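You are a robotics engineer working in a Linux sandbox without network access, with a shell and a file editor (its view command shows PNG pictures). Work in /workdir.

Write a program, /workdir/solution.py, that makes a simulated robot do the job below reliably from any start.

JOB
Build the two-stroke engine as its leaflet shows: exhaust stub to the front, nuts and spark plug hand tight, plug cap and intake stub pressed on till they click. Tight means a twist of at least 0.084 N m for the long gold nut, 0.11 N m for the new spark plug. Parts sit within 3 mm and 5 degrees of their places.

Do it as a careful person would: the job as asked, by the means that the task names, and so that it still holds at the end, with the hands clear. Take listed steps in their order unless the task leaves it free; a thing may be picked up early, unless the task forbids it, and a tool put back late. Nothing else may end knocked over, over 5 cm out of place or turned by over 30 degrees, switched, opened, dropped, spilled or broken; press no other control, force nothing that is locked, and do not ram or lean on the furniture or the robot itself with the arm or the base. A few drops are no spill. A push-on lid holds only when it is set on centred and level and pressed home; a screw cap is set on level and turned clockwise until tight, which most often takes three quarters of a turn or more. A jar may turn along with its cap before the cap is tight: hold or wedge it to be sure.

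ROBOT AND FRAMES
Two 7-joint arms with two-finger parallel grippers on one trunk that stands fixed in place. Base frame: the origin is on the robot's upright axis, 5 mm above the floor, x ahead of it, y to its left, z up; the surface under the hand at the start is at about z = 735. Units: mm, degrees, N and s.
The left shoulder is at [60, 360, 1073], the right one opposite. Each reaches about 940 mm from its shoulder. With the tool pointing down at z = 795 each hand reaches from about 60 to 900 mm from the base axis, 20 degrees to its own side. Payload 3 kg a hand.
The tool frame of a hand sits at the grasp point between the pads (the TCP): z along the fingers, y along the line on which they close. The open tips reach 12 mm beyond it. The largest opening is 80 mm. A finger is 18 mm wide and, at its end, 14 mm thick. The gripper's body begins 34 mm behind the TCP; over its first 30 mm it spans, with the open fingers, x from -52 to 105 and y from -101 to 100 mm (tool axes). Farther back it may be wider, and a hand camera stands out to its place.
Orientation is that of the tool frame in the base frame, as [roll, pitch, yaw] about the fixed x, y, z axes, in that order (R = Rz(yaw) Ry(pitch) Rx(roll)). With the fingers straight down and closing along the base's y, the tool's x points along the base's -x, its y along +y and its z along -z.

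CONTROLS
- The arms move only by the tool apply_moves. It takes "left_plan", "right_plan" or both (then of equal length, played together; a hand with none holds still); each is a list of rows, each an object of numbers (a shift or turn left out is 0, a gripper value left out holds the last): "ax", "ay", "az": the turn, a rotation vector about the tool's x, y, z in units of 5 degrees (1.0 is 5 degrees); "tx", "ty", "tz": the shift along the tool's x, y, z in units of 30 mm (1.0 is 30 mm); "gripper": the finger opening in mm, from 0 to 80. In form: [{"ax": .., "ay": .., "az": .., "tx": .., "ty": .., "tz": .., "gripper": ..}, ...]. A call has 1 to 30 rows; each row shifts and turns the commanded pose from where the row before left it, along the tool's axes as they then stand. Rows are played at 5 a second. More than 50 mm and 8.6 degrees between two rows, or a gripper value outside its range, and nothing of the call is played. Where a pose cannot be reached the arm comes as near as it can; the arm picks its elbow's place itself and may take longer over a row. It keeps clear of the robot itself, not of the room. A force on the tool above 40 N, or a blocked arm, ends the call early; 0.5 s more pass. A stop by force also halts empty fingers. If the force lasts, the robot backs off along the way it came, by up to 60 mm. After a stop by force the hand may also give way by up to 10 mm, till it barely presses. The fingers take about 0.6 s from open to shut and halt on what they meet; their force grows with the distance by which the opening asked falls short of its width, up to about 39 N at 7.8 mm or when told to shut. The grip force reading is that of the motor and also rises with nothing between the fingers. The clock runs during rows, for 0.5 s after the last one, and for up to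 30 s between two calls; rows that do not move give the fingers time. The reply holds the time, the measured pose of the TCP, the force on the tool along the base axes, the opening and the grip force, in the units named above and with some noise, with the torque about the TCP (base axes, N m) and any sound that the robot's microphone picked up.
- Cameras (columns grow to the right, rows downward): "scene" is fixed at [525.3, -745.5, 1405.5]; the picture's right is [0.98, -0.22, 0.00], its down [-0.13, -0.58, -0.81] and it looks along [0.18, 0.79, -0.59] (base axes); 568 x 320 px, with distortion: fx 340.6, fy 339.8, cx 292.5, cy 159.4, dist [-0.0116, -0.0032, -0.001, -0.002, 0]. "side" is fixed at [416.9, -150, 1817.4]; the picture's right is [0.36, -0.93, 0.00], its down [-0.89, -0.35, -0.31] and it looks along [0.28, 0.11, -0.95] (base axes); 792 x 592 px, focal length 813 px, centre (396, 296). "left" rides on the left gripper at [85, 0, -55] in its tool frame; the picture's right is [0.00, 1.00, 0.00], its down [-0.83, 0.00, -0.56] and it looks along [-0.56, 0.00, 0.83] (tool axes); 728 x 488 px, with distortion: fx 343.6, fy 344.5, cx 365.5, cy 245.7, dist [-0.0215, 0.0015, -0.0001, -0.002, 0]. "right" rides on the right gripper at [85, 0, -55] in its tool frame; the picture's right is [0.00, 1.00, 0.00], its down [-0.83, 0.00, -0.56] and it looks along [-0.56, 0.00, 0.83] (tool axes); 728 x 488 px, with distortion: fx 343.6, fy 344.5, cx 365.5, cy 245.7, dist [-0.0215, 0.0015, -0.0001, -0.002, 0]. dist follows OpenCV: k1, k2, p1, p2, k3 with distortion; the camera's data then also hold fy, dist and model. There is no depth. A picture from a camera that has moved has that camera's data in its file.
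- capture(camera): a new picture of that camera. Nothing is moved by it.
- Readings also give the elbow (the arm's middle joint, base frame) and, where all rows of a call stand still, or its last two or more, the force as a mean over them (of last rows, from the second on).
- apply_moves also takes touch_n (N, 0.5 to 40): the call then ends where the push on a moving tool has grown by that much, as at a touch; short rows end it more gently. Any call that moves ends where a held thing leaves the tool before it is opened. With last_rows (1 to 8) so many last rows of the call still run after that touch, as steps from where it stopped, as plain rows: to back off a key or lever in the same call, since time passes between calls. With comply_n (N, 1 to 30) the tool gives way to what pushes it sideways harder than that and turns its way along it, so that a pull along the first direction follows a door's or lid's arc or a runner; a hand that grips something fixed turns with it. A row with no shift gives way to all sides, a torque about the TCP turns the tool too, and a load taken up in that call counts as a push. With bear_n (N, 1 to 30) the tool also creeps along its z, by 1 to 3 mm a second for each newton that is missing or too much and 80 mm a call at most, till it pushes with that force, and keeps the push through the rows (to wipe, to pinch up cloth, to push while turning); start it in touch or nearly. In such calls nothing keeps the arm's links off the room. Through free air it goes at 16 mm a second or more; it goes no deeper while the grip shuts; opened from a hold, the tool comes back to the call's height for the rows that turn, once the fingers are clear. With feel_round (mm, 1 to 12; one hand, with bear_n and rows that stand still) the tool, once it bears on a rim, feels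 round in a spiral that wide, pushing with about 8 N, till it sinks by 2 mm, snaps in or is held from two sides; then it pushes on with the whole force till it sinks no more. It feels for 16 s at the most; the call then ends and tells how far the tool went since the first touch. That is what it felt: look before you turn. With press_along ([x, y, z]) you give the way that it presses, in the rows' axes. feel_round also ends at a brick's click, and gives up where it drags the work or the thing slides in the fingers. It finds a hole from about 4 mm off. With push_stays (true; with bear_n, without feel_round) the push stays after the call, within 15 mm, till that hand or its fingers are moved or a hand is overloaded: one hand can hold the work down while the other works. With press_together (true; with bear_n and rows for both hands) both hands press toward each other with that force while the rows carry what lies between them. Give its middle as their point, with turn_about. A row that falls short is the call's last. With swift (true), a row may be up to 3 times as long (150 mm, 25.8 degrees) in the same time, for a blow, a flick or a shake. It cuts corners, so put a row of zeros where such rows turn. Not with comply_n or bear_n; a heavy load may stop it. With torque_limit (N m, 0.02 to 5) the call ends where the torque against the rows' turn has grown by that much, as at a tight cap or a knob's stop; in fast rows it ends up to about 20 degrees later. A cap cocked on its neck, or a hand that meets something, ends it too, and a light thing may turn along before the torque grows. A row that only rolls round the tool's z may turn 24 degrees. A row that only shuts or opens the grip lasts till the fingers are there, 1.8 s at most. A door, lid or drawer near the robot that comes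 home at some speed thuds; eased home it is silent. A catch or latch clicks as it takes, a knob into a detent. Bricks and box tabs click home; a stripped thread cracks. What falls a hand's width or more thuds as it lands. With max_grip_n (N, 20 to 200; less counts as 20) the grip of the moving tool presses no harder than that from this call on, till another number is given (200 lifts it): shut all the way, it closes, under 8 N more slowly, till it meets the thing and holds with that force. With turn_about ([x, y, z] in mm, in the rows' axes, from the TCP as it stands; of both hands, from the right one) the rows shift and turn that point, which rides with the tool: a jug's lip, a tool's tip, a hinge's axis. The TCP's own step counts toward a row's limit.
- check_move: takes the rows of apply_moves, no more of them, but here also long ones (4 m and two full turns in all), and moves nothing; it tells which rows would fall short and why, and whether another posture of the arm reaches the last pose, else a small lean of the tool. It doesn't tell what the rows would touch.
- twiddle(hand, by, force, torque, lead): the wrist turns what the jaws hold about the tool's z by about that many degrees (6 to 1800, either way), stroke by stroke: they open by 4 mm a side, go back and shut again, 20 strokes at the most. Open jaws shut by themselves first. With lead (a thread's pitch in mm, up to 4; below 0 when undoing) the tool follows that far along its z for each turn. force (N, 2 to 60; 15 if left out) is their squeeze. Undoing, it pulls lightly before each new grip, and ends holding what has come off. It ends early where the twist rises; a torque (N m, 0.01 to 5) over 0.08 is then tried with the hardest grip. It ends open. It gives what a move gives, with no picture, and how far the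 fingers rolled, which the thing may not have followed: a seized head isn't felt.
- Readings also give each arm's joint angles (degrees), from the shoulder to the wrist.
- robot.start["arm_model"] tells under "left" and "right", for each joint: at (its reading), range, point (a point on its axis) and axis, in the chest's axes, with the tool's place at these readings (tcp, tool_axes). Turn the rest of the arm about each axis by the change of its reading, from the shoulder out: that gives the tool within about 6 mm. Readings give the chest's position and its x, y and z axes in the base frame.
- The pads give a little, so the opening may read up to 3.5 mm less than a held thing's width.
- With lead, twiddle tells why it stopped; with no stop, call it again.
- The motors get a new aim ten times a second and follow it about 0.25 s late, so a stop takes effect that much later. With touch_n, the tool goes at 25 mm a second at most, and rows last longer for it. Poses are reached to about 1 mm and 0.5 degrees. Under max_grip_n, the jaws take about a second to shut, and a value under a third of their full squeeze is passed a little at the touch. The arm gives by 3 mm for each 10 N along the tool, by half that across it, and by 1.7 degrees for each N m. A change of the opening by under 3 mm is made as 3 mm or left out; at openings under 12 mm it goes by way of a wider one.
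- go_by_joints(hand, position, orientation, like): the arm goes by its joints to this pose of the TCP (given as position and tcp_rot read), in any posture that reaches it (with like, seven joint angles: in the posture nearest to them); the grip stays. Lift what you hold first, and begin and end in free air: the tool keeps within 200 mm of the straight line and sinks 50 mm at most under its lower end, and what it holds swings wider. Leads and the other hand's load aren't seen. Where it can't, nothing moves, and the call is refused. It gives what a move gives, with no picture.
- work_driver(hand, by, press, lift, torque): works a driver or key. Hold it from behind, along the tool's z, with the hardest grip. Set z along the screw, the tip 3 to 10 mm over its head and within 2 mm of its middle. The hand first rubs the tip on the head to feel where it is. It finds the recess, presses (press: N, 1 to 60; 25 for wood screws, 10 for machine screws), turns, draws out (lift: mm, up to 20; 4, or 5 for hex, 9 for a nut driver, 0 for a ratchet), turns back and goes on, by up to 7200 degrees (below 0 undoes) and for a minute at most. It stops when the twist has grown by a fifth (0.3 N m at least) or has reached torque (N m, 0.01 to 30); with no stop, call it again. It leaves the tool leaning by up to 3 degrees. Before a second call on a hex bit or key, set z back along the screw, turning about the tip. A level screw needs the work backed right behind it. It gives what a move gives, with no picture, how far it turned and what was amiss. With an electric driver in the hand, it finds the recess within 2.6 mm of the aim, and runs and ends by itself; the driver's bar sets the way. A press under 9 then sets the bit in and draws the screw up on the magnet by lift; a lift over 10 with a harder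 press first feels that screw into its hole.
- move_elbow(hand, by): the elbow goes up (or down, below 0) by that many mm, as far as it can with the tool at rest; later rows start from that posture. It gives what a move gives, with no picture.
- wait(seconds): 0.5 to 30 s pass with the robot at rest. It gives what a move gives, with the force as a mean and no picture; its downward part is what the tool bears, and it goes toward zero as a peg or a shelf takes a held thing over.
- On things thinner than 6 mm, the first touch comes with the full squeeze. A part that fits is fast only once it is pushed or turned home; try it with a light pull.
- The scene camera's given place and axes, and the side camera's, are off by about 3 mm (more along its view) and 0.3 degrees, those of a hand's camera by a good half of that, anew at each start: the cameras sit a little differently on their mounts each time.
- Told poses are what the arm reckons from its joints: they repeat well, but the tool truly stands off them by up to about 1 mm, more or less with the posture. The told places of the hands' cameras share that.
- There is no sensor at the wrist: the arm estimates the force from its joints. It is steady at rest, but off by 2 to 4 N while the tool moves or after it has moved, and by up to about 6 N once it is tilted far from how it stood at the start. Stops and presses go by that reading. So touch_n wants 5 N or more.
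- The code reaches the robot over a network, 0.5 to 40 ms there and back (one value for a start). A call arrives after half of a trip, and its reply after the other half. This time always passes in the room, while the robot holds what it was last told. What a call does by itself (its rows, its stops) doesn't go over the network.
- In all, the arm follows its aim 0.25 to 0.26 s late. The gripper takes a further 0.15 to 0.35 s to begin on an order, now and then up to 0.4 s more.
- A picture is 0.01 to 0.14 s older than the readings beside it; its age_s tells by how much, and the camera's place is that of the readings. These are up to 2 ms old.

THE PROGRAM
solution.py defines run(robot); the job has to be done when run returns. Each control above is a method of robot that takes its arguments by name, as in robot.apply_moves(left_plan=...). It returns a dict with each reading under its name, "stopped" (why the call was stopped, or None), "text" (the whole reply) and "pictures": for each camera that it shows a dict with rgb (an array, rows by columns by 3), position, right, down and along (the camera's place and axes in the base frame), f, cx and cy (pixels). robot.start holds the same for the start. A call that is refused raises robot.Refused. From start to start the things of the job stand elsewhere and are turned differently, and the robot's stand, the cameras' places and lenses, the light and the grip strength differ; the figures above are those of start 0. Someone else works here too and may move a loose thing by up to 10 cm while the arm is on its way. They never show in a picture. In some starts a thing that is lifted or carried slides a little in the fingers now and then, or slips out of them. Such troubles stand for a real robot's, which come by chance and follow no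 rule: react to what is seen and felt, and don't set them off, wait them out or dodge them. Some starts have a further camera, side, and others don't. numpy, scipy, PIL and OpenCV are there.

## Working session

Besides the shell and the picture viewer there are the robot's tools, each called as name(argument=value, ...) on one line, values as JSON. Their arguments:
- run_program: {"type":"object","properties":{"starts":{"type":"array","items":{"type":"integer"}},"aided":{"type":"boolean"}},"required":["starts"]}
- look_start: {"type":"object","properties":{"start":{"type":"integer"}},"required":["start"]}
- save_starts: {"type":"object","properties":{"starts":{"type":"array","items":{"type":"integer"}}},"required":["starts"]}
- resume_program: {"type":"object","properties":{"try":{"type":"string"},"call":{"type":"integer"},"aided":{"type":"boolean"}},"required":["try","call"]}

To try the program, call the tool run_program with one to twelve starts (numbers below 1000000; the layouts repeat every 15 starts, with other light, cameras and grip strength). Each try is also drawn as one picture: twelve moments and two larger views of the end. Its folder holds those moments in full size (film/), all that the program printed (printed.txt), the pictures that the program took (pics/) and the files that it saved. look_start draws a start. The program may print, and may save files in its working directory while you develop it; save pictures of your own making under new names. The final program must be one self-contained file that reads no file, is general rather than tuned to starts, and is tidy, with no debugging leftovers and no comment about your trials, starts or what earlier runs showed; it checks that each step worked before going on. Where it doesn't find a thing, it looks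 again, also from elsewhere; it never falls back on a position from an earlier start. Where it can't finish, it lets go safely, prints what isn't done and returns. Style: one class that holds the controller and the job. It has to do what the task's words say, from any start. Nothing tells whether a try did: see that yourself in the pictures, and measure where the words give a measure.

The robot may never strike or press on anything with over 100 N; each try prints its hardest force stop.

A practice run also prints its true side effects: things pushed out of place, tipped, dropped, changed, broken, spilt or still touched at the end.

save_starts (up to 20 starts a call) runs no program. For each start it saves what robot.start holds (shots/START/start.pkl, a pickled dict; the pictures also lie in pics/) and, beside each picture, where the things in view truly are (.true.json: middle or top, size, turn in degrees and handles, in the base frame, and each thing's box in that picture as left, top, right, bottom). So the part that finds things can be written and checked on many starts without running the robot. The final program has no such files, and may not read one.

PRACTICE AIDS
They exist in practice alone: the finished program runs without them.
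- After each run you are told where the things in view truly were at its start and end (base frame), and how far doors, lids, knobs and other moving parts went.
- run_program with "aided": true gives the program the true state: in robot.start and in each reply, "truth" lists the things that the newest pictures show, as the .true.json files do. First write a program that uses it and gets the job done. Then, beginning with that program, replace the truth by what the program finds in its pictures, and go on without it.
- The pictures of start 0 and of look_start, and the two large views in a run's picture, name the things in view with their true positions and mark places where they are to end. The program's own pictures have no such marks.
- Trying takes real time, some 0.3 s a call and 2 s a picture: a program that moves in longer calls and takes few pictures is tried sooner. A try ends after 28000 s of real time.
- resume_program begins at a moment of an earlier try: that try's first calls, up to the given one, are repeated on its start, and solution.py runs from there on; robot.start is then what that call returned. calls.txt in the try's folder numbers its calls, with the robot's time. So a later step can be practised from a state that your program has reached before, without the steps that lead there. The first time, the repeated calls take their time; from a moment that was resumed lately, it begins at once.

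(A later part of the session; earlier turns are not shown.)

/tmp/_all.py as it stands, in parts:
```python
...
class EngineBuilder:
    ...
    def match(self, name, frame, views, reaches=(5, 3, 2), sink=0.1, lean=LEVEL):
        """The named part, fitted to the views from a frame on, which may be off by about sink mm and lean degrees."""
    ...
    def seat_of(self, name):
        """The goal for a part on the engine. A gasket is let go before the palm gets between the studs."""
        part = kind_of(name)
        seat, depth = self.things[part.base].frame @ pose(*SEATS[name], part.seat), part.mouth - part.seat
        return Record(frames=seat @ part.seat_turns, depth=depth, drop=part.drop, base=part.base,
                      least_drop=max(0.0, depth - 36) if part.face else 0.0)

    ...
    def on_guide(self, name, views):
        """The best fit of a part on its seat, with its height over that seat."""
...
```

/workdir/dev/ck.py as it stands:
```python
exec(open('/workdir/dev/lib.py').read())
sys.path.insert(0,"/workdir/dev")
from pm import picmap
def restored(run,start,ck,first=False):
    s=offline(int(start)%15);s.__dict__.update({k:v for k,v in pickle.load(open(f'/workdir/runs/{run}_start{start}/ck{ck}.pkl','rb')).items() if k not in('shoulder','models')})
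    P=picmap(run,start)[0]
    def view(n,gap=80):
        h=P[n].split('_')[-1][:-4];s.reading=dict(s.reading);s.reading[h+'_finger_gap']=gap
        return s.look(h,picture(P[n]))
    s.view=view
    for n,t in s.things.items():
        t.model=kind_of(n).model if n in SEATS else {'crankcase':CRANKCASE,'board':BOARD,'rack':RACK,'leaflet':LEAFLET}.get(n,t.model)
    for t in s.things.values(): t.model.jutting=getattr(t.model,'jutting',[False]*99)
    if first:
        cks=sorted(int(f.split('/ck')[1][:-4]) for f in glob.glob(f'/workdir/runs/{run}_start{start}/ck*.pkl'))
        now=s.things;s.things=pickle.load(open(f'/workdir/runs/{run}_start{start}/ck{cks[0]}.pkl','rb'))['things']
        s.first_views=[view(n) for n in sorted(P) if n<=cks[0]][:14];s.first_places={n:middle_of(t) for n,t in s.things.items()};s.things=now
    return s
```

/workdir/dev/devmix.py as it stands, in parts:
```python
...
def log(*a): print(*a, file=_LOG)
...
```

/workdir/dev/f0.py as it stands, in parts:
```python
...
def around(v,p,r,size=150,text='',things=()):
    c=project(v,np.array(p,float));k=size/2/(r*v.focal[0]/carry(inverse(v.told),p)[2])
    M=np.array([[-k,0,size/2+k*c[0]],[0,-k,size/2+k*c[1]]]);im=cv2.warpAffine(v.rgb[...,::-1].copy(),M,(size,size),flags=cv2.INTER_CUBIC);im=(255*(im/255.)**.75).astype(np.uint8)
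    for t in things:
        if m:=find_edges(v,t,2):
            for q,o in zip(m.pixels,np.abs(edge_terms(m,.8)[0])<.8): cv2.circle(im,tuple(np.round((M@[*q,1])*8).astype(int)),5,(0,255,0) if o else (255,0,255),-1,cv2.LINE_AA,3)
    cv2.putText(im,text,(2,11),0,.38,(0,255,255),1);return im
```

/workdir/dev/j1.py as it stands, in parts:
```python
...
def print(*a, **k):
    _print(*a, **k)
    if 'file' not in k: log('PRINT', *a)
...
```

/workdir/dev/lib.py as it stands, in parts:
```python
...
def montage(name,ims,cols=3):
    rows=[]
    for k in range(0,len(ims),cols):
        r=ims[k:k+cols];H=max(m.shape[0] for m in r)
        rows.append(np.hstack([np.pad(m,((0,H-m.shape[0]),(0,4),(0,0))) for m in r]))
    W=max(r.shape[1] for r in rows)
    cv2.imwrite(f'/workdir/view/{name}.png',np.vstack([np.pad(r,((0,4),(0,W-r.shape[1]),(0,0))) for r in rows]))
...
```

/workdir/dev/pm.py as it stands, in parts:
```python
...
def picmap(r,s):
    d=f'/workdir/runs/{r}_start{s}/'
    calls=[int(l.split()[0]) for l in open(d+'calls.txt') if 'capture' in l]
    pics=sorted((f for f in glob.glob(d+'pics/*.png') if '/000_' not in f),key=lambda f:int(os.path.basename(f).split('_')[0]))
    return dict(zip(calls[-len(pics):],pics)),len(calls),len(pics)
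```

run_program(starts=[225,229,230,231,232,233,234,235,236,237])

```text
start 225: the program ran to its end; ended at 2256 s after 898 calls; force stops 0; side effects: none; picture: runs/041_start225/film.png
truly, at the start (base frame, mm): green base gasket middle [594.0, 343.0, 763.0], turned -70.0 degrees; copper head gasket middle [698.0, 380.0, 763.0], turned -70.0 degrees; finned cylinder barrel middle [515.0, 138.0, 777.0], turned 10.0 degrees; small finned head middle [654.0, 212.0, 759.0], turned -102.0 degrees; hollow dowel middle [782.0, 155.0, 754.0], turned 56.0 degrees; hollow dowel middle [763.0, -50.0, 754.0], turned 81.0 degrees; thick black washer middle [719.0, -180.0, 771.0], turned -78.0 degrees; thick black washer middle [730.0, -229.0, 771.0], turned -78.0 degrees; thick black washer middle [740.0, -278.0, 771.0], turned -78.0 degrees; thick black washer middle [751.0, -327.0, 771.0], turned -78.0 degrees; reed valve middle [804.0, 37.0, 763.0], turned -60.0 degrees; long gold nut middle [668.0, -191.0, 769.0], turned -78.0 degrees; long gold nut middle [679.0, -240.0, 769.0], turned -78.0 degrees; long gold nut middle [689.0, -289.0, 769.0], turned -78.0 degrees; long gold nut middle [700.0, -338.0, 769.0], turned -78.0 degrees; new spark plug middle [799.0, -265.0, 786.0], turned -78.0 degrees
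truly, at the end (base frame, mm): green base gasket middle [672.0, 42.0, 839.0], turned -81.0 degrees; copper head gasket middle [672.0, 42.0, 902.0], turned -81.0 degrees; finned cylinder barrel middle [662.0, 41.0, 871.0], turned -81.0 degrees; small finned head middle [672.0, 42.0, 916.0], turned -81.0 degrees; hollow dowel middle [640.0, 66.0, 841.0], turned 54.0 degrees; hollow dowel middle [704.0, 20.0, 842.0], turned 62.0 degrees; thick black washer middle [695.0, 74.0, 931.0], turned -75.0 degrees; thick black washer middle [648.0, 10.0, 931.0], turned -70.0 degrees; thick black washer middle [703.0, 19.0, 931.0], turned -22.0 degrees; thick black washer middle [640.0, 66.0, 931.0], turned -51.0 degrees; reed valve middle [684.0, -38.0, 809.0], turned 99.0 degrees; long gold nut middle [695.0, 75.0, 941.0], turned -118.0 degrees; long gold nut middle [648.0, 11.0, 941.0], turned -58.0 degrees; long gold nut middle [703.0, 19.0, 941.0], turned -69.0 degrees; long gold nut middle [639.0, 66.0, 941.0], turned -66.0 degrees; new spark plug middle [672.0, 42.0, 950.0], turned -40.0 degrees
The dowel: it slipped out of the fingers.
The washer: it slipped out of the fingers.
The spark plug: it slipped out of the fingers.
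The reed valve: it was no longer at its place.
fitted 18

start 229: the program ran to its end; ended at 1853 s after 722 calls; force stops 0; side effects: none; picture: runs/041_start229/film.png
truly, at the start (base frame, mm): green base gasket middle [737.0, 361.0, 761.0], turned -92.0 degrees; copper head gasket middle [847.0, 357.0, 761.0], turned -92.0 degrees; finned cylinder barrel middle [441.0, 60.0, 775.0], turned -67.0 degrees; small finned head middle [751.0, 224.0, 757.0], turned 167.0 degrees; hollow dowel middle [598.0, -367.0, 751.0], turned -87.0 degrees; hollow dowel middle [778.0, -396.0, 751.0], turned 44.0 degrees; thick black washer middle [645.0, -150.0, 768.0], turned -106.0 degrees; thick black washer middle [631.0, -198.0, 768.0], turned -106.0 degrees; thick black washer middle [617.0, -246.0, 768.0], turned -106.0 degrees; thick black washer middle [604.0, -294.0, 768.0], turned -106.0 degrees; reed valve middle [781.0, -26.0, 760.0], turned 92.0 degrees; long gold nut middle [595.0, -135.0, 767.0], turned -106.0 degrees; long gold nut middle [581.0, -184.0, 767.0], turned -106.0 degrees; long gold nut middle [567.0, -232.0, 767.0], turned -106.0 degrees; long gold nut middle [554.0, -280.0, 767.0], turned -106.0 degrees; new spark plug middle [675.0, -262.0, 783.0], turned -106.0 degrees
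truly, at the end (base frame, mm): green base gasket middle [666.0, 53.0, 837.0], turned -101.0 degrees; copper head gasket middle [666.0, 52.0, 900.0], turned -101.0 degrees; finned cylinder barrel middle [657.0, 55.0, 868.0], turned -101.0 degrees; small finned head middle [665.0, 52.0, 914.0], turned -101.0 degrees; hollow dowel middle [644.0, 85.0, 840.0], turned -46.0 degrees; hollow dowel middle [688.0, 19.0, 840.0], turned 58.0 degrees; thick black washer middle [698.0, 75.0, 928.0], turned -96.0 degrees; thick black washer middle [633.0, 30.0, 928.0], turned -62.0 degrees; thick black washer middle [687.0, 20.0, 928.0], turned -101.0 degrees; thick black washer middle [643.0, 85.0, 928.0], turned -61.0 degrees; reed valve middle [651.0, -28.0, 806.0], turned 80.0 degrees; long gold nut middle [699.0, 74.0, 939.0], turned -83.0 degrees; long gold nut middle [633.0, 30.0, 939.0], turned -111.0 degrees; long gold nut middle [688.0, 19.0, 939.0], turned -134.0 degrees; long gold nut middle [644.0, 85.0, 939.0], turned -116.0 degrees; new spark plug middle [665.0, 52.0, 947.0], turned -67.0 degrees
fitted 18

start 230: the program ran to its end; ended at 1974 s after 790 calls; force stops 0; side effects: none; picture: runs/041_start230/film.png
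truly, at the start (base frame, mm): green base gasket middle [630.0, 527.0, 757.0], turned -91.0 degrees; copper head gasket middle [740.0, 526.0, 757.0], turned -91.0 degrees; finned cylinder barrel middle [730.0, 396.0, 772.0], turned 89.0 degrees; small finned head middle [499.0, 226.0, 754.0], turned 70.0 degrees; hollow dowel middle [819.0, 152.0, 748.0], turned -17.0 degrees; hollow dowel middle [796.0, 194.0, 748.0], turned -142.0 degrees; thick black washer middle [637.0, -36.0, 765.0], turned -87.0 degrees; thick black washer middle [640.0, -86.0, 765.0], turned -87.0 degrees; thick black washer middle [643.0, -136.0, 765.0], turned -87.0 degrees; thick black washer middle [646.0, -186.0, 765.0], turned -87.0 degrees; reed valve middle [526.0, 97.0, 757.0], turned 128.0 degrees; long gold nut middle [585.0, -39.0, 764.0], turned -87.0 degrees; long gold nut middle [588.0, -89.0, 764.0], turned -87.0 degrees; long gold nut middle [591.0, -139.0, 764.0], turned -87.0 degrees; long gold nut middle [594.0, -189.0, 764.0], turned -87.0 degrees; new spark plug middle [703.0, -133.0, 780.0], turned -87.0 degrees
truly, at the end (base frame, mm): green base gasket middle [658.0, 188.0, 833.0], turned -86.0 degrees; copper head gasket middle [659.0, 188.0, 897.0], turned -86.0 degrees; finned cylinder barrel middle [649.0, 187.0, 865.0], turned -86.0 degrees; small finned head middle [658.0, 188.0, 911.0], turned 94.0 degrees; hollow dowel middle [629.0, 214.0, 835.0], turned -81.0 degrees; hollow dowel middle [688.0, 162.0, 835.0], turned 179.0 degrees; thick black washer middle [684.0, 218.0, 925.0], turned -72.0 degrees; thick black washer middle [632.0, 158.0, 925.0], turned -74.0 degrees; thick black washer middle [688.0, 162.0, 925.0], turned -71.0 degrees; thick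 black washer middle [628.0, 214.0, 925.0], turned -91.0 degrees; reed valve middle [665.0, 105.0, 803.0], turned -86.0 degrees; long gold nut middle [685.0, 218.0, 936.0], turned -68.0 degrees; long gold nut middle [632.0, 158.0, 936.0], turned -67.0 degrees; long gold nut middle [688.0, 162.0, 936.0], turned -77.0 degrees; long gold nut middle [629.0, 214.0, 936.0], turned -120.0 degrees; new spark plug middle [658.0, 188.0, 944.0], turned -78.0 degrees
The dowel: the hand could not get at it.
The cylinder barrel: it was no longer at its place.
The long gold nut: it slipped out of the fingers.
fitted 18

start 231: the program ran to its end; ended at 2034 s after 804 calls; force stops 0; side effects: none; picture: runs/041_start231/film.png
truly, at the start (base frame, mm): green base gasket middle [598.0, 447.0, 752.0], turned -81.0 degrees; copper head gasket middle [707.0, 465.0, 752.0], turned -81.0 degrees; finned cylinder barrel middle [753.0, 184.0, 766.0], turned 115.0 degrees; small finned head middle [614.0, 320.0, 748.0], turned -66.0 degrees; hollow dowel middle [636.0, -287.0, 743.0], turned 61.0 degrees; hollow dowel middle [524.0, 100.0, 743.0], turned 124.0 degrees; thick black washer middle [590.0, -43.0, 760.0], turned -85.0 degrees; thick black washer middle [594.0, -93.0, 760.0], turned -85.0 degrees; thick black washer middle [598.0, -143.0, 760.0], turned -85.0 degrees; thick black washer middle [602.0, -192.0, 760.0], turned -85.0 degrees; reed valve middle [821.0, -122.0, 752.0], turned -126.0 degrees; long gold nut middle [538.0, -47.0, 758.0], turned -85.0 degrees; long gold nut middle [542.0, -97.0, 758.0], turned -85.0 degrees; long gold nut middle [546.0, -147.0, 758.0], turned -85.0 degrees; long gold nut middle [551.0, -197.0, 758.0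], turned -85.0 degrees; new spark plug middle [658.0, -138.0, 774.0], turned -85.0 degrees
truly, at the end (base frame, mm): green base gasket middle [629.0, 147.0, 828.0], turned -80.0 degrees; copper head gasket middle [628.0, 147.0, 891.0], turned -80.0 degrees; finned cylinder barrel middle [619.0, 146.0, 860.0], turned -80.0 degrees; small finned head middle [629.0, 147.0, 905.0], turned -80.0 degrees; hollow dowel middle [596.0, 170.0, 831.0], turned 76.0 degrees; thick black washer middle [651.0, 179.0, 920.0], turned -50.0 degrees; thick black washer middle [560.0, 0.0, 737.0], turned -123.0 degrees; thick black washer middle [660.0, 125.0, 920.0], turned -81.0 degrees; thick black washer middle [595.0, 169.0, 920.0], turned -61.0 degrees; reed valve middle [642.0, 66.0, 798.0], turned -77.0 degrees; long gold nut middle [651.0, 179.0, 930.0], turned -62.0 degrees; long gold nut middle [605.0, 115.0, 927.0], turned -2.0 degrees; long gold nut middle [660.0, 124.0, 930.0], turned -85.0 degrees; long gold nut middle [596.0, 170.0, 930.0], turned -82.0 degrees; new spark plug middle [629.0, 147.0, 938.0], turned -38.0 degrees; red plug cap middle [629.0, 147.0, 964.0], turned -68.0 degrees
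The washer: it slipped out of the fingers.
The long gold nut: it slipped out of the fingers.
The long gold nut: it is not tight.
The intake stub: it slipped out of the fingers.
fitted 18

start 232: the program ran to its end; ended at 1750 s after 723 calls; force stops 0; side effects: none; picture: runs/041_start232/film.png
truly, at the start (base frame, mm): green base gasket middle [566.0, 525.0, 751.0], turned -76.0 degrees; copper head gasket middle [673.0, 552.0, 751.0], turned -76.0 degrees; finned cylinder barrel middle [359.0, 296.0, 765.0], turned 155.0 degrees; small finned head middle [687.0, 384.0, 747.0], turned 69.0 degrees; hollow dowel middle [784.0, 168.0, 742.0], turned -154.0 degrees; hollow dowel middle [812.0, 97.0, 742.0], turned 101.0 degrees; thick black washer middle [628.0, 17.0, 759.0], turned -93.0 degrees; thick black washer middle [625.0, -33.0, 759.0], turned -93.0 degrees; thick black washer middle [623.0, -83.0, 759.0], turned -93.0 degrees; thick black washer middle [620.0, -133.0, 759.0], turned -93.0 degrees; reed valve middle [750.0, 274.0, 751.0], turned 17.0 degrees; long gold nut middle [576.0, 20.0, 757.0], turned -93.0 degrees; long gold nut middle [573.0, -30.0, 757.0], turned -93.0 degrees; long gold nut middle [571.0, -80.0, 757.0], turned -93.0 degrees; long gold nut middle [568.0, -130.0, 757.0], turned -93.0 degrees; new spark plug middle [682.0, -86.0, 774.0], turned -93.0 degrees
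truly, at the end (base frame, mm): copper head gasket middle [619.0, 207.0, 891.0], turned -78.0 degrees; finned cylinder barrel middle [610.0, 206.0, 859.0], turned -77.0 degrees; small finned head middle [619.0, 207.0, 904.0], turned 102.0 degrees; hollow dowel middle [585.0, 229.0, 829.0], turned 148.0 degrees; hollow dowel middle [652.0, 187.0, 829.0], turned 64.0 degrees; thick black washer middle [641.0, 241.0, 919.0], turned -63.0 degrees; thick black washer middle [597.0, 175.0, 919.0], turned -78.0 degrees; thick black washer middle [653.0, 187.0, 919.0], turned -78.0 degrees; thick black washer middle [586.0, 230.0, 919.0], turned -34.0 degrees; reed valve middle [638.0, 129.0, 797.0], turned -77.0 degrees; long gold nut middle [640.0, 242.0, 929.0], turned -60.0 degrees; long gold nut middle [598.0, 175.0, 929.0], turned -77.0 degrees; long gold nut middle [653.0, 187.0, 929.0], turned -83.0 degrees; long gold nut middle [586.0, 229.0, 929.0], turned -65.0 degrees; new spark plug middle [619.0, 207.0, 938.0], turned -59.0 degrees; red plug cap middle [619.0, 207.0, 963.0], turned -75.0 degrees
fitted 18

start 233: the program ran to its end; ended at 1737 s after 703 calls; force stops 0; side effects: none; picture: runs/041_start233/film.png
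truly, at the start (base frame, mm): green base gasket middle [520.0, 569.0, 752.0], turned -69.0 degrees; copper head gasket middle [623.0, 609.0, 752.0], turned -69.0 degrees; finned cylinder barrel middle [482.0, 413.0, 767.0], turned -5.0 degrees; small finned head middle [635.0, 455.0, 749.0], turned -86.0 degrees; hollow dowel middle [829.0, 212.0, 743.0], turned -89.0 degrees; hollow dowel middle [504.0, 241.0, 743.0], turned 112.0 degrees; thick black washer middle [680.0, 78.0, 760.0], turned -73.0 degrees; thick black washer middle [694.0, 30.0, 760.0], turned -73.0 degrees; thick black washer middle [709.0, -18.0, 760.0], turned -73.0 degrees; thick black washer middle [724.0, -65.0, 760.0], turned -73.0 degrees; reed valve middle [538.0, -4.0, 752.0], turned -79.0 degrees; long gold nut middle [630.0, 63.0, 759.0], turned -73.0 degrees; long gold nut middle [645.0, 15.0, 759.0], turned -73.0 degrees; long gold nut middle [659.0, -33.0, 759.0], turned -73.0 degrees; long gold nut middle [674.0, -81.0, 759.0], turned -73.0 degrees; new spark plug middle [766.0, 0.0, 775.0], turned -73.0 degrees
truly, at the end (base frame, mm): green base gasket middle [643.0, 268.0, 828.0], turned -75.0 degrees; copper head gasket middle [644.0, 268.0, 892.0], turned -77.0 degrees; finned cylinder barrel middle [633.0, 265.0, 860.0], turned -76.0 degrees; small finned head middle [643.0, 268.0, 906.0], turned -77.0 degrees; hollow dowel middle [677.0, 247.0, 830.0], turned -101.0 degrees; hollow dowel middle [609.0, 288.0, 831.0], turned 84.0 degrees; thick black washer middle [664.0, 302.0, 920.0], turned -62.0 degrees; thick black washer middle [622.0, 234.0, 920.0], turned -46.0 degrees; thick black washer middle [677.0, 246.0, 920.0], turned -62.0 degrees; thick black washer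 middle [609.0, 289.0, 920.0], turned -78.0 degrees; reed valve middle [662.0, 187.0, 798.0], turned -77.0 degrees; long gold nut middle [664.0, 301.0, 931.0], turned -59.0 degrees; long gold nut middle [622.0, 234.0, 931.0], turned -57.0 degrees; long gold nut middle [677.0, 247.0, 931.0], turned -68.0 degrees; long gold nut middle [609.0, 288.0, 931.0], turned -49.0 degrees; new spark plug middle [643.0, 268.0, 939.0], turned -40.0 degrees
The cylinder barrel: it does not sit right.
fitted 18

start 234: the program ran to its end; ended at 2185 s after 902 calls; force stops 0; side effects: none; picture: runs/041_start234/film.png
truly, at the start (base frame, mm): green base gasket middle [598.0, 283.0, 761.0], turned -71.0 degrees; copper head gasket middle [702.0, 318.0, 761.0], turned -72.0 degrees; finned cylinder barrel middle [784.0, 69.0, 775.0], turned -136.0 degrees; small finned head middle [521.0, 125.0, 757.0], turned 34.0 degrees; hollow dowel middle [534.0, -112.0, 752.0], turned 146.0 degrees; hollow dowel middle [541.0, -141.0, 752.0], turned 152.0 degrees; thick black washer middle [672.0, -192.0, 769.0], turned -81.0 degrees; thick black washer middle [680.0, -241.0, 769.0], turned -81.0 degrees; thick black washer middle [688.0, -290.0, 769.0], turned -81.0 degrees; thick black washer middle [697.0, -340.0, 769.0], turned -81.0 degrees; reed valve middle [556.0, -57.0, 761.0], turned 71.0 degrees; long gold nut middle [621.0, -200.0, 767.0], turned -80.0 degrees; long gold nut middle [629.0, -249.0, 767.0], turned -81.0 degrees; long gold nut middle [637.0, -299.0, 767.0], turned -81.0 degrees; long gold nut middle [645.0, -348.0, 767.0], turned -81.0 degrees; new spark plug middle [747.0, -280.0, 784.0], turned -81.0 degrees
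truly, at the end (base frame, mm): green base gasket middle [669.0, -2.0, 837.0], turned -89.0 degrees; copper head gasket middle [669.0, -1.0, 901.0], turned -88.0 degrees; finned cylinder barrel middle [660.0, -2.0, 869.0], turned -89.0 degrees; small finned head middle [670.0, -2.0, 914.0], turned 92.0 degrees; hollow dowel middle [640.0, 25.0, 839.0], turned 175.0 degrees; hollow dowel middle [699.0, -29.0, 839.0], turned 123.0 degrees; thick black washer middle [697.0, 27.0, 929.0], turned -67.0 degrees; thick black washer middle [642.0, -31.0, 929.0], turned -58.0 degrees; thick black washer middle [699.0, -29.0, 929.0], turned -58.0 degrees; thick black washer middle [641.0, 25.0, 929.0], turned -44.0 degrees; reed valve middle [673.0, -85.0, 807.0], turned -88.0 degrees; long gold nut middle [697.0, 27.0, 939.0], turned 23.0 degrees; long gold nut middle [642.0, -31.0, 939.0], turned -70.0 degrees; long gold nut middle [698.0, -29.0, 939.0], turned -78.0 degrees; long gold nut middle [641.0, 25.0, 939.0], turned -59.0 degrees; new spark plug middle [670.0, -2.0, 948.0], turned -34.0 degrees
The washer: it slipped out of the fingers.
The long gold nut: it slipped out of the fingers.
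The reed valve: it was no longer at its place.
The reed valve: it was no longer at its place.
fitted 18

start 235: the program ran to its end; ended at 2072 s after 853 calls; force stops 0; side effects: none; picture: runs/041_start235/film.png
truly, at the start (base frame, mm): green base gasket middle [580.0, 348.0, 754.0], turned -82.0 degrees; copper head gasket middle [689.0, 363.0, 754.0], turned -82.0 degrees; finned cylinder barrel middle [553.0, 180.0, 768.0], turned -44.0 degrees; small finned head middle [715.0, 217.0, 750.0], turned 122.0 degrees; hollow dowel middle [788.0, 66.0, 744.0], turned 26.0 degrees; hollow dowel middle [851.0, 38.0, 744.0], turned -85.0 degrees; thick black washer middle [770.0, -179.0, 761.0], turned -83.0 degrees; thick black washer middle [776.0, -229.0, 761.0], turned -83.0 degrees; thick black washer middle [782.0, -278.0, 761.0], turned -83.0 degrees; thick black washer middle [789.0, -328.0, 761.0], turned -83.0 degrees; reed valve middle [868.0, -22.0, 753.0], turned -165.0 degrees; long gold nut middle [718.0, -185.0, 760.0], turned -83.0 degrees; long gold nut middle [725.0, -235.0, 760.0], turned -83.0 degrees; long gold nut middle [731.0, -285.0, 760.0], turned -83.0 degrees; long gold nut middle [737.0, -334.0, 760.0], turned -83.0 degrees; new spark plug middle [842.0, -271.0, 776.0], turned -83.0 degrees
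truly, at the end (base frame, mm): green base gasket middle [705.0, 35.0, 830.0], turned -78.0 degrees; copper head gasket middle [705.0, 35.0, 893.0], turned -78.0 degrees; finned cylinder barrel middle [696.0, 33.0, 861.0], turned -78.0 degrees; small finned head middle [704.0, 34.0, 907.0], turned 102.0 degrees; hollow dowel middle [738.0, 13.0, 832.0], turned -157.0 degrees; hollow dowel middle [671.0, 57.0, 832.0], turned 64.0 degrees; thick black washer middle [725.0, 68.0, 921.0], turned -70.0 degrees; thick black washer middle [683.0, 1.0, 921.0], turned -64.0 degrees; thick black washer middle [738.0, 13.0, 921.0], turned -63.0 degrees; thick black washer middle [671.0, 57.0, 921.0], turned -48.0 degrees; reed valve middle [722.0, -46.0, 799.0], turned 102.0 degrees; long gold nut middle [726.0, 68.0, 932.0], turned -119.0 degrees; long gold nut middle [683.0, 1.0, 932.0], turned -59.0 degrees; long gold nut middle [737.0, 13.0, 932.0], turned -82.0 degrees; long gold nut middle [671.0, 56.0, 932.0], turned -66.0 degrees; new spark plug middle [704.0, 34.0, 940.0], turned -38.0 degrees
The reed valve: it was no longer at its place.
fitted 18

start 236: the program ran to its end; ended at 1826 s after 752 calls; force stops 0; side effects: none; picture: runs/041_start236/film.png
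truly, at the start (base frame, mm): green base gasket middle [737.0, 140.0, 750.0], turned -102.0 degrees; copper head gasket middle [845.0, 117.0, 750.0], turned -102.0 degrees; finned cylinder barrel middle [509.0, -202.0, 764.0], turned -42.0 degrees; small finned head middle [796.0, -7.0, 746.0], turned 93.0 degrees; hollow dowel middle [827.0, -193.0, 741.0], turned -73.0 degrees; hollow dowel middle [712.0, -135.0, 749.0], turned 88.0 degrees; thick black washer middle [558.0, -369.0, 758.0], turned -100.0 degrees; thick black washer middle [550.0, -419.0, 758.0], turned -100.0 degrees; thick black washer middle [541.0, -468.0, 758.0], turned -100.0 degrees; thick black washer middle [532.0, -517.0, 758.0], turned -100.0 degrees; reed valve middle [772.0, -463.0, 750.0], turned -90.0 degrees; long gold nut middle [507.0, -360.0, 756.0], turned -100.0 degrees; long gold nut middle [499.0, -410.0, 756.0], turned -100.0 degrees; long gold nut middle [490.0, -459.0, 756.0], turned -100.0 degrees; long gold nut middle [481.0, -508.0, 756.0], turned -100.0 degrees; new spark plug middle [600.0, -478.0, 772.0], turned -100.0 degrees
truly, at the end (base frame, mm): green base gasket middle [680.0, -177.0, 826.0], turned -104.0 degrees; copper head gasket middle [680.0, -178.0, 889.0], turned -104.0 degrees; finned cylinder barrel middle [671.0, -175.0, 858.0], turned -104.0 degrees; small finned head middle [680.0, -177.0, 903.0], turned 76.0 degrees; hollow dowel middle [701.0, -211.0, 828.0], turned -22.0 degrees; thick black washer middle [715.0, -156.0, 918.0], turned -76.0 degrees; thick black washer middle [647.0, -197.0, 918.0], turned -79.0 degrees; thick black washer middle [701.0, -211.0, 918.0], turned -74.0 degrees; thick black washer middle [660.0, -143.0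, 918.0], turned -59.0 degrees; reed valve middle [661.0, -258.0, 796.0], turned -105.0 degrees; long gold nut middle [714.0, -157.0, 928.0], turned -55.0 degrees; long gold nut middle [647.0, -198.0, 928.0], turned -72.0 degrees; long gold nut middle [701.0, -211.0, 928.0], turned -94.0 degrees; long gold nut middle [660.0, -144.0, 928.0], turned -79.0 degrees; new spark plug middle [680.0, -177.0, 936.0], turned -53.0 degrees; red plug cap middle [680.0, -177.0, 962.0], turned -68.0 degrees
fitted 18

start 237: the program ran to its end; ended at 1768 s after 760 calls; force stops 0; side effects: none; picture: runs/041_start237/film.png
truly, at the start (base frame, mm): green base gasket middle [699.0, 389.0, 755.0], turned -95.0 degrees; copper head gasket middle [808.0, 380.0, 755.0], turned -95.0 degrees; finned cylinder barrel middle [464.0, 47.0, 769.0], turned 3.0 degrees; small finned head middle [729.0, 246.0, 751.0], turned -49.0 degrees; hollow dowel middle [815.0, -37.0, 745.0], turned 30.0 degrees; hollow dowel middle [801.0, -75.0, 745.0], turned 149.0 degrees; thick black washer middle [567.0, -128.0, 762.0], turned -87.0 degrees; thick black washer middle [569.0, -177.0, 762.0], turned -87.0 degrees; thick black washer middle [572.0, -227.0, 762.0], turned -87.0 degrees; thick black washer middle [575.0, -277.0, 762.0], turned -87.0 degrees; reed valve middle [776.0, 106.0, 754.0], turned -169.0 degrees; long gold nut middle [515.0, -130.0, 761.0], turned -87.0 degrees; long gold nut middle [517.0, -180.0, 761.0], turned -87.0 degrees; long gold nut middle [520.0, -230.0, 761.0], turned -87.0 degrees; long gold nut middle [523.0, -280.0, 761.0], turned -87.0 degrees; new spark plug middle [632.0, -224.0, 777.0], turned -87.0 degrees
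truly, at the end (base frame, mm): green base gasket middle [653.0, 61.0, 831.0], turned -91.0 degrees; finned cylinder barrel middle [643.0, 60.0, 862.0], turned -92.0 degrees; small finned head middle [653.0, 61.0, 908.0], turned -91.0 degrees; hollow dowel middle [625.0, 89.0, 832.0], turned -20.0 degrees; hollow dowel middle [680.0, 32.0, 832.0], turned -151.0 degrees; thick black washer middle [681.0, 87.0, 922.0], turned -51.0 degrees; thick black washer middle [625.0, 33.0, 922.0], turned -70.0 degrees; thick black washer middle [681.0, 32.0, 922.0], turned -67.0 degrees; thick black washer middle [626.0, 89.0, 922.0], turned -66.0 degrees; reed valve middle [652.0, -22.0, 800.0], turned 89.0 degrees; long gold nut middle [681.0, 88.0, 933.0], turned -71.0 degrees; long gold nut middle [624.0, 33.0, 933.0], turned -87.0 degrees; long gold nut middle [680.0, 32.0, 933.0], turned -81.0 degrees; long gold nut middle [625.0, 89.0, 933.0], turned -78.0 degrees; new spark plug middle [653.0, 61.0, 941.0], turned -72.0 degrees; red plug cap middle [653.0, 61.0, 966.0], turned -71.0 degrees
The dowel: it was no longer at its place.
fitted 18
```

```bash
cd /workdir; grep -v joints runs/041_start231/log.txt | sed -n '/CHECKPOINT washer 1/,/CHECKPOINT nut 3/p' | cut -c1-260
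```

```text
CHECKPOINT washer 1 call 288 clock 466.6
Mon Jan  4 21:12:20 2027
PLAN washer 1 left c0 det0 tilt 0 grip 0 w16.5 yaw 125 turn 27 span 586 open 28 0s
 at [589.03 -43.15 758.03] yaw -55.17 tilt 0.00 score 0.86 n 311 
  #300 apply_moves left {'max_grip_n': 200} p[588.8, -43.0, 768.1] F[1.1, -0.6, -0.6] gap 15.4/25.8 
 hold #303 [  0.04  -0.37 -10.23] r[-0.   0.1  0. ] 0.80/77 firm 15.4
 hold #308 [  0.06  -0.42 -10.22] r[0.   0.1  0.01] 0.80/77 firm 15.4
 hold #313 [  0.07  -0.38 -10.2 ] r[0.   0.1  0.02] 0.73/77 firm 15.4
 line_up ('[-27.87  27.93 183.06] r[ 0.    0.   59.99]', 'drop 2.2')
 lower True 11.7 [ 0.12 -0.71  2.8 ] r[-0.   -0.1  -0.27]
 ring #319 True [3.61 3.51 3.47] [3.37 3.31 3.24] [4.72 4.66 4.59]
CHECKPOINT washer 2 call 319 clock 504.6
Mon Jan  4 21:13:00 2027
PLAN washer 2 left c0 det0 tilt 0 grip 0 w16.5 yaw 125 turn 30 span 620 open 28 0s
 at [593.35 -93.3  757.54] yaw -55.17 tilt 0.00 score 0.88 n 309 
  #332 apply_moves left {'max_grip_n': 200} p[592.1, -93.1, 767.5] F[0.5, 0.6, -0.7] gap 15.1/25.9 
 hold #335 [ 0.75 -0.38 -9.51] r[ 0.15  1.31 -0.02] 0.77/74 LOOSE 15.1
 LOSE #340 washer 2 [604.  115.3 957.5] []
PRINT The washer: it slipped out of the fingers.
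 ring #341 False [4.84 4.78 4.72] [3.44 3.4  3.32] [5.03 4.97 4.91]
 ring #347 False [5.27 5.21 5.18] [3.44 3.4  3.32] [5.38 5.32 5.29]
 ring #347 True [4.69 4.62 4.55] [3.44 3.4  3.32] [5.18 5.12 5.06]
CHECKPOINT washer 3 call 347 clock 538.3
Mon Jan  4 21:13:29 2027
PLAN washer 3 left c0 det0 tilt 0 grip 0 w16.5 yaw 140 turn 48 span 655 open 28 0s
 at [ 597.62 -142.8   757.54] yaw -40.17 tilt 0.00 score 0.87 n 309 
  #356 apply_moves left {'max_grip_n': 200} p[597.5, -143.3, 767.9] F[0.4, 0.0, -0.8] gap 15.9/25.6 
 hold #359 [ -0.43  -0.33 -10.1 ] r[ 0.    0.08 -0.  ] 0.82/80 firm 15.9
 hold #363 [ -0.42  -0.34 -10.1 ] r[0.   0.09 0.  ] 0.82/80 firm 15.9
 hold #374 [ -0.43  -0.34 -10.1 ] r[0.   0.09 0.  ] 0.87/80 firm 15.9
 line_up ('[ 28.3   28.   183.25] r[ 0.    0.   45.08]', 'drop 2.3')
 lower True 11.7 [-0.39  0.5   3.41] r[ 0.4  -0.01 -0.08]
 ring #380 True [3.8  3.72 3.66] [3.44 3.36 3.27] [5.01 4.94 4.89]
CHECKPOINT washer 4 call 380 clock 573.9
Mon Jan  4 21:14:01 2027
PLAN washer 4 right c0 det0 tilt 0 grip 0 w16.5 yaw -160 turn -42 span 490 open 28 0s
 at [ 603.31 -192.15  758.17] yaw 19.83 tilt 0.00 score 0.78 n 319 
  #393 apply_moves right {'max_grip_n': 200} p[603.7, -192.4, 767.8] F[0.6, 0.0, 1.8] gap 15.4/26.3 
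 hold #396 [-0.59  0.26 -9.54] r[ 0.   -0.23 -0.  ] 0.76/79 firm 15.4
 hold #401 [-0.58  0.32 -9.53] r[ 0.   -0.23 -0.01] 0.62/79 firm 15.4
 hold #405 [-0.57  0.27 -9.52] r[ 0.   -0.23 -0.01] 0.65/77 firm 15.4
 line_up ('[-28.38 -28.19 183.56] r[ -0.     0.   135.44]', 'drop 2.9')
 lower True 11.7 [ 0.36 -0.58  3.39] r[0.1  0.27 0.05]
 ring #411 True [4.09 4.03 4.  ] [2.93 2.91 2.79] [4.96 4.92 4.88]
CHECKPOINT nut 1 call 411 clock 617.0
Mon Jan  4 21:14:46 2027
PLAN nut 1 left c0 det0 tilt 0 grip 0 w13 yaw 119 turn 24 span 549 open 25 0s
 at [537.16 -47.19 749.06] yaw -85.13 tilt 0.00 score 0.93 n 467 
  #427 apply_moves left {'max_grip_n': 200} p[537.3, -46.8, 766.1] F[0.4, 0.8, -0.7] gap 12.8/26.4 
 hold #430 [  0.18  -0.39 -17.3 ] r[ -0.06   0.23 -29.89] 0.93/91 firm 12.8
 hold #435 [  0.2   -0.41 -17.28] r[ -0.07   0.23 -29.81] 0.90/91 firm 12.8
 hold #438 [  0.21  -0.42 -17.27] r[ -0.08   0.24 -29.77] 0.86/92 firm 12.8
 line_up ('[-28.19  28.07 192.09] r[ 0.    0.   29.93]', 'drop 0.0')
  #439 apply_moves left {'touch_n': 6} p[650.0, 179.6, 944.0] F[-0.1, -0.9, 1.1] gap 12.5/25.7 stopped in row 6 (left hand): TOUCH
 lower True 2.5 [ 0.01 -0.37 -0.3 ] r[-0.04  0.03  0.3 ]
 guide #443 h -0.7 [-28.1   27.94 191.57] r[-0.38  1.12 32.15] 0.88/170
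 guide #446 h -0.9 [-27.74  27.99 191.44] r[-0.7   1.11 30.54] 0.89/148
  #448 twiddle left {'by': 1800, 'lead': 1.0, 'torque': 0.14} p[650.5, 178.9, 941.6] F[-0.2, 0.3, -1.0] gap 21.8/0.1 fingers rolled: 1120.0 | strokes: 7
  #449 twiddle left {'by': 1800, 'lead': 1.0, 'torque': 0.14} p[650.4, 178.9, 940.6] F[1.1, 0.7, -0.2] gap 21.8/0.0 fingers rolled: 900.0 | strokes: 6
  #450 twiddle left {'by': 982.0861852806424, 'lead': 1.0, 'torque': 0.14} p[651.0, 179.5, 939.6] F[0.7, -0.7, -0.8] gap 21.8/0.2 fingers rolled: 135.0 | strokes: 3 | stopped: the twist at the wrist rose to the torque asked for
  #451 twiddle left {'by': 90, 'lead': 1.0, 'torque': 0.2} p[651.0, 179.3, 939.6] F[0.4, -0.2, -1.5] gap 21.8/0.1 fingers rolled: 2.0 | strokes: 2 | stopped: the twist at the wrist rose to the torque asked for
 guide #453 h -6.4 [-28.04  28.23 185.9 ] r[ 0.61  0.02 18.56] 0.91/158
CHECKPOINT nut 2 call 453 clock 824.9
Mon Jan  4 21:18:08 2027
PLAN nut 2 left c0 det0 tilt 0 grip 0 w13 yaw 123 turn 31 span 585 open 25 0s
 at [541.27 -97.15 749.05] yaw -85.45 tilt 0.00 score 0.90 n 448 
  #464 apply_moves left {'max_grip_n': 200} p[541.2, -97.2, 765.1] F[1.4, 0.3, -0.1] gap 12.8/25.8 
  #466 apply_moves left {} p[540.9, -97.1, 797.2] F[1.5, 1.0, -2.0] gap 0.0/20.7 stopped in row 5 (left hand): the held thing left the tool; the commanded pose is now the measured one
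 LOSE #467 nut 2 [541.  -97.2 797.3] []
PRINT The long gold nut: it slipped out of the fingers.
CHECKPOINT search call 467 clock 843.3
 spot #484 nut 2 [ 550.49 -100.11  755.77] yaw -174.88 tilt 90.05 score 0.94 n 288
 TRUE []
PLAN nut 2 left c10 det0 tilt 45 grip 45 w14.5 yaw 1 turn -3 span 567 open 26 1s
 at [567.93 -99.   755.93] yaw -175.19 tilt 89.94 score 0.81 n 496 turn err -0.0
  #496 apply_moves left {'max_grip_n': 200} p[552.7, -99.1, 765.7] F[0.6, -0.4, 0.8] gap 13.9/26.1 
 hold #499 [ -4.25  -0.29 -17.54] r[ 0.01 45.1  -0.  ] 0.74/123 firm 13.9
 hold #504 [ -1.76  -0.34 -19.28] r[-0.13 41.    0.02] 0.91/105 LOOSE 13.9
 hold #507 [ -1.75  -0.38 -19.27] r[-0.14 40.99  0.02] 0.93/119 firm 13.9
 hold #516 [ -1.74  -0.36 -19.26] r[-0.14 40.98  0.02] 0.92/119 firm 13.9
 line_up ('[ 26.91 -28.47 192.3 ] r[ 0.   -0.   14.87]', 'drop 0.0')
  #517 apply_moves left {'touch_n': 6} p[600.0, 126.1, 947.6] F[2.5, -0.3, 0.8] gap 13.9/25.6 stopped in row 5 (left hand): TOUCH
  #518 apply_moves left {'bear_n': 9, 'press_along': [0.6560590289905073, -0.0026344280642874307, 0.7547049822737404], 'feel_round': 3} p[600.1, 124.7, 942.3] F[4.2, -1.6, 0.6] gap 13.9/26.0 the left tool went since the first touch: [0.1, -1.2, -5.2] | stopped
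 lower True 2.5 [ 1.52  0.01 -0.52] r[ 0.24 -1.02 -0.07]
 guide #524 h -1.4 [ 28.6  -27.79 190.88] r[-0.43  3.62 13.4 ] 0.80/164
 guide #527 h -0.8 [ 28.14 -28.25 191.5 ] r[-0.9  -0.31 11.64] 0.86/150
  #530 twiddle left {'by': 1800, 'lead': 1.0, 'torque': 0.14} p[604.1, 114.8, 941.5] F[1.3, 0.2, 0.2] gap 21.8/0.1 fingers rolled: 1080.0 | strokes: 7
  #531 twiddle left {'by': 1800, 'lead': 1.0, 'torque': 0.14} p[604.6, 114.7, 939.7] F[1.4, 1.2, 0.4] gap 21.8/0.1 fingers rolled: 1110.0 | strokes: 7
  #532 twiddle left {'by': 833.9689214665182, 'lead': 1.0, 'torque': 0.14} p[604.8, 114.2, 937.7] F[0.2, 1.2, -0.8] gap 21.8/0.0 fingers rolled: 834.0 | strokes: 6
 guide #534 h -9.6 [ 28.22 -28.79 182.73] r[  0.06  -1.   -11.38] 0.89/141
PRINT The long gold nut: it is not tight.
 guide #539 h -7.8 [ 27.75 -27.83 184.55] r[-0.72  0.38 -8.1 ] 0.70/141
  #541 twiddle right {'by': 1080.0, 'lead': 1.0, 'torque': 0.14} p[605.3, 113.9, 935.7] F[0.9, -0.6, -0.8] gap 21.8/0.1 fingers rolled: 175.0 | strokes: 4 | stopped: the twist at the wrist rose to the torque asked for
  #542 twiddle right {'by': 90, 'lead': 1.0, 'torque': 0.2} p[605.2, 113.8, 935.7] F[0.5, 1.6, 0.5] gap 21.8/0.1 fingers rolled: 2.0 | strokes: 2 | stopped: the twist at the wrist rose to the torque asked for
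 guide #544 h -8.2 [ 28.07 -27.61 184.08] r[-0.25 -0.35 17.39] 0.78/126
CHECKPOINT nut 3 call 544 clock 1224.5
```

```bash
cd /workdir && cat > dev/r1.py <<'E'
import glob,re,numpy as np
R=[]
for d in sorted(glob.glob('runs/03[1-9]_start*')+glob.glob('runs/04*_start*')):
    cur=None
    try: L=open(d+'/log.txt').read().split('\n')
    except: continue
    for l in L:
        if m:=re.match(r'CHECKPOINT (\w+( \d)?) call (\d+)',l):
            if m[1]!='search': cur=m[1]
            ck=int(m[3])
        if m:=re.match(r' ring #(\d+) (\w+) (.*)',l):
            v=[np.array(x.split(),float) for x in re.findall(r'\[(.*?)\]',m[3])]
            R.append((d[5:],cur,ck,int(m[1]),m[2],v))
if __name__=='__main__':
  W=[r for r in R if r[1].startswith('washer') and len(r[5])==3]
  D=np.array([r[5][0].mean()-r[5][2].mean() for r in W])
  print(len(W),np.histogram(D[np.isfinite(D)],np.arange(-2.4,.5,.1)))
  for r,x in zip(W,D):
    if not x<-0.7: print(r[:5],np.round(x,2),[np.round(v.mean(),2) for v in r[5]])
E
python dev/r1.py | sed 's/np.float64//g'
```

```text
254 (array([ 0,  0,  0,  0,  0,  1,  4,  0,  2, 14, 22, 23, 36, 39, 46, 38, 13,
        7,  1,  0,  0,  1,  3,  2,  1,  1,  0,  0]), array([-2.40000000e+00, -2.30000000e+00, -2.20000000e+00, -2.10000000e+00,
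       -2.00000000e+00, -1.90000000e+00, -1.80000000e+00, -1.70000000e+00,
       -1.60000000e+00, -1.50000000e+00, -1.40000000e+00, -1.30000000e+00,
       -1.20000000e+00, -1.10000000e+00, -1.00000000e+00, -9.00000000e-01,
       -8.00000000e-01, -7.00000000e-01, -6.00000000e-01, -5.00000000e-01,
       -4.00000000e-01, -3.00000000e-01, -2.00000000e-01, -1.00000000e-01,
        2.22044605e-15,  1.00000000e-01,  2.00000000e-01,  3.00000000e-01,
        4.00000000e-01]))
('031_start2', 'washer 4', 391, 418, 'True') -0.6 [(4.34), (2.95), (4.94)]
('032_start106', 'washer 4', 440, 466, 'True') -0.63 [(4.41), (3.18), (5.04)]
('033_start1', 'washer 4', 652, 669, 'False') 0.1 [(5.1), (2.98), (4.99)]
('033_start1', 'washer 4', 652, 675, 'False') 0.0 [(5.17), (2.98), (5.17)]
('033_start1', 'washer 4', 652, 675, 'False') -0.18 [(5.35), (2.98), (5.53)]
('033_start9', 'washer 4', 497, 518, 'False') -0.02 [(4.86), (2.74), (4.88)]
('033_start9', 'washer 4', 497, 524, 'False') 0.01 [(5.12), (2.74), (5.11)]
('033_start9', 'washer 4', 497, 524, 'False') -0.23 [(5.22), (2.74), (5.44)]
('034_start205', 'washer 4', 449, 477, 'True') -0.69 [(4.12), (2.62), (4.81)]
('034_start209', 'washer 1', 326, 351, 'True') -0.66 [(3.58), (3.08), (4.24)]
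('037_start210', 'washer 4', 460, 491, 'True') -0.67 [(4.49), (3.17), (5.16)]
('039_start226', 'washer 4', 554, 585, 'True') -0.68 [(4.01), (2.65), (4.69)]
('039_start227', 'washer 4', 391, 418, 'True') -0.69 [(4.16), (2.75), (4.85)]
('041_start231', 'washer 2', 319, 341, 'False') -0.19 [(4.78), (3.39), (4.97)]
('041_start231', 'washer 2', 319, 347, 'False') -0.11 [(5.22), (3.39), (5.33)]
('041_start231', 'washer 2', 319, 347, 'True') -0.5 [(4.62), (3.39), (5.12)]
```

```bash
cd /workdir && export OMP_NUM_THREADS=1 && cat > /tmp/a.py <<'E'
exec(open('/workdir/dev/f0.py').read())
ims=[]
for run,st,ck,name,calls in (('041','231',319,'washer 2',(341,347)),('033','1',652,'washer 4',(669,675)),('033','9',497,'washer 4',(518,524)),('031','2',391,'washer 4',(418,418)),('032','106',440,'washer 4',(466,466)),('039','227',391,'washer 4',(418,418))):
    try: s=restored(run,st,ck)
    except Exception as e: print(e);continue
    P=picmap(run,st)[0];seat=s.seat_of(name).frames[0]
    for c in sorted(P):
        if calls[0]<=c<=calls[1]:
            v=s.view(c,24);t=s.on_guide(name,[v])
            ims.append(around(v,seat[:3,3],25,280,f'{st} {c} {t.score:.2f}/{t.seen} h{t.height:.1f}'))
montage('a',ims,3)
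E
python /tmp/a.py
```

```text
(no output)
```

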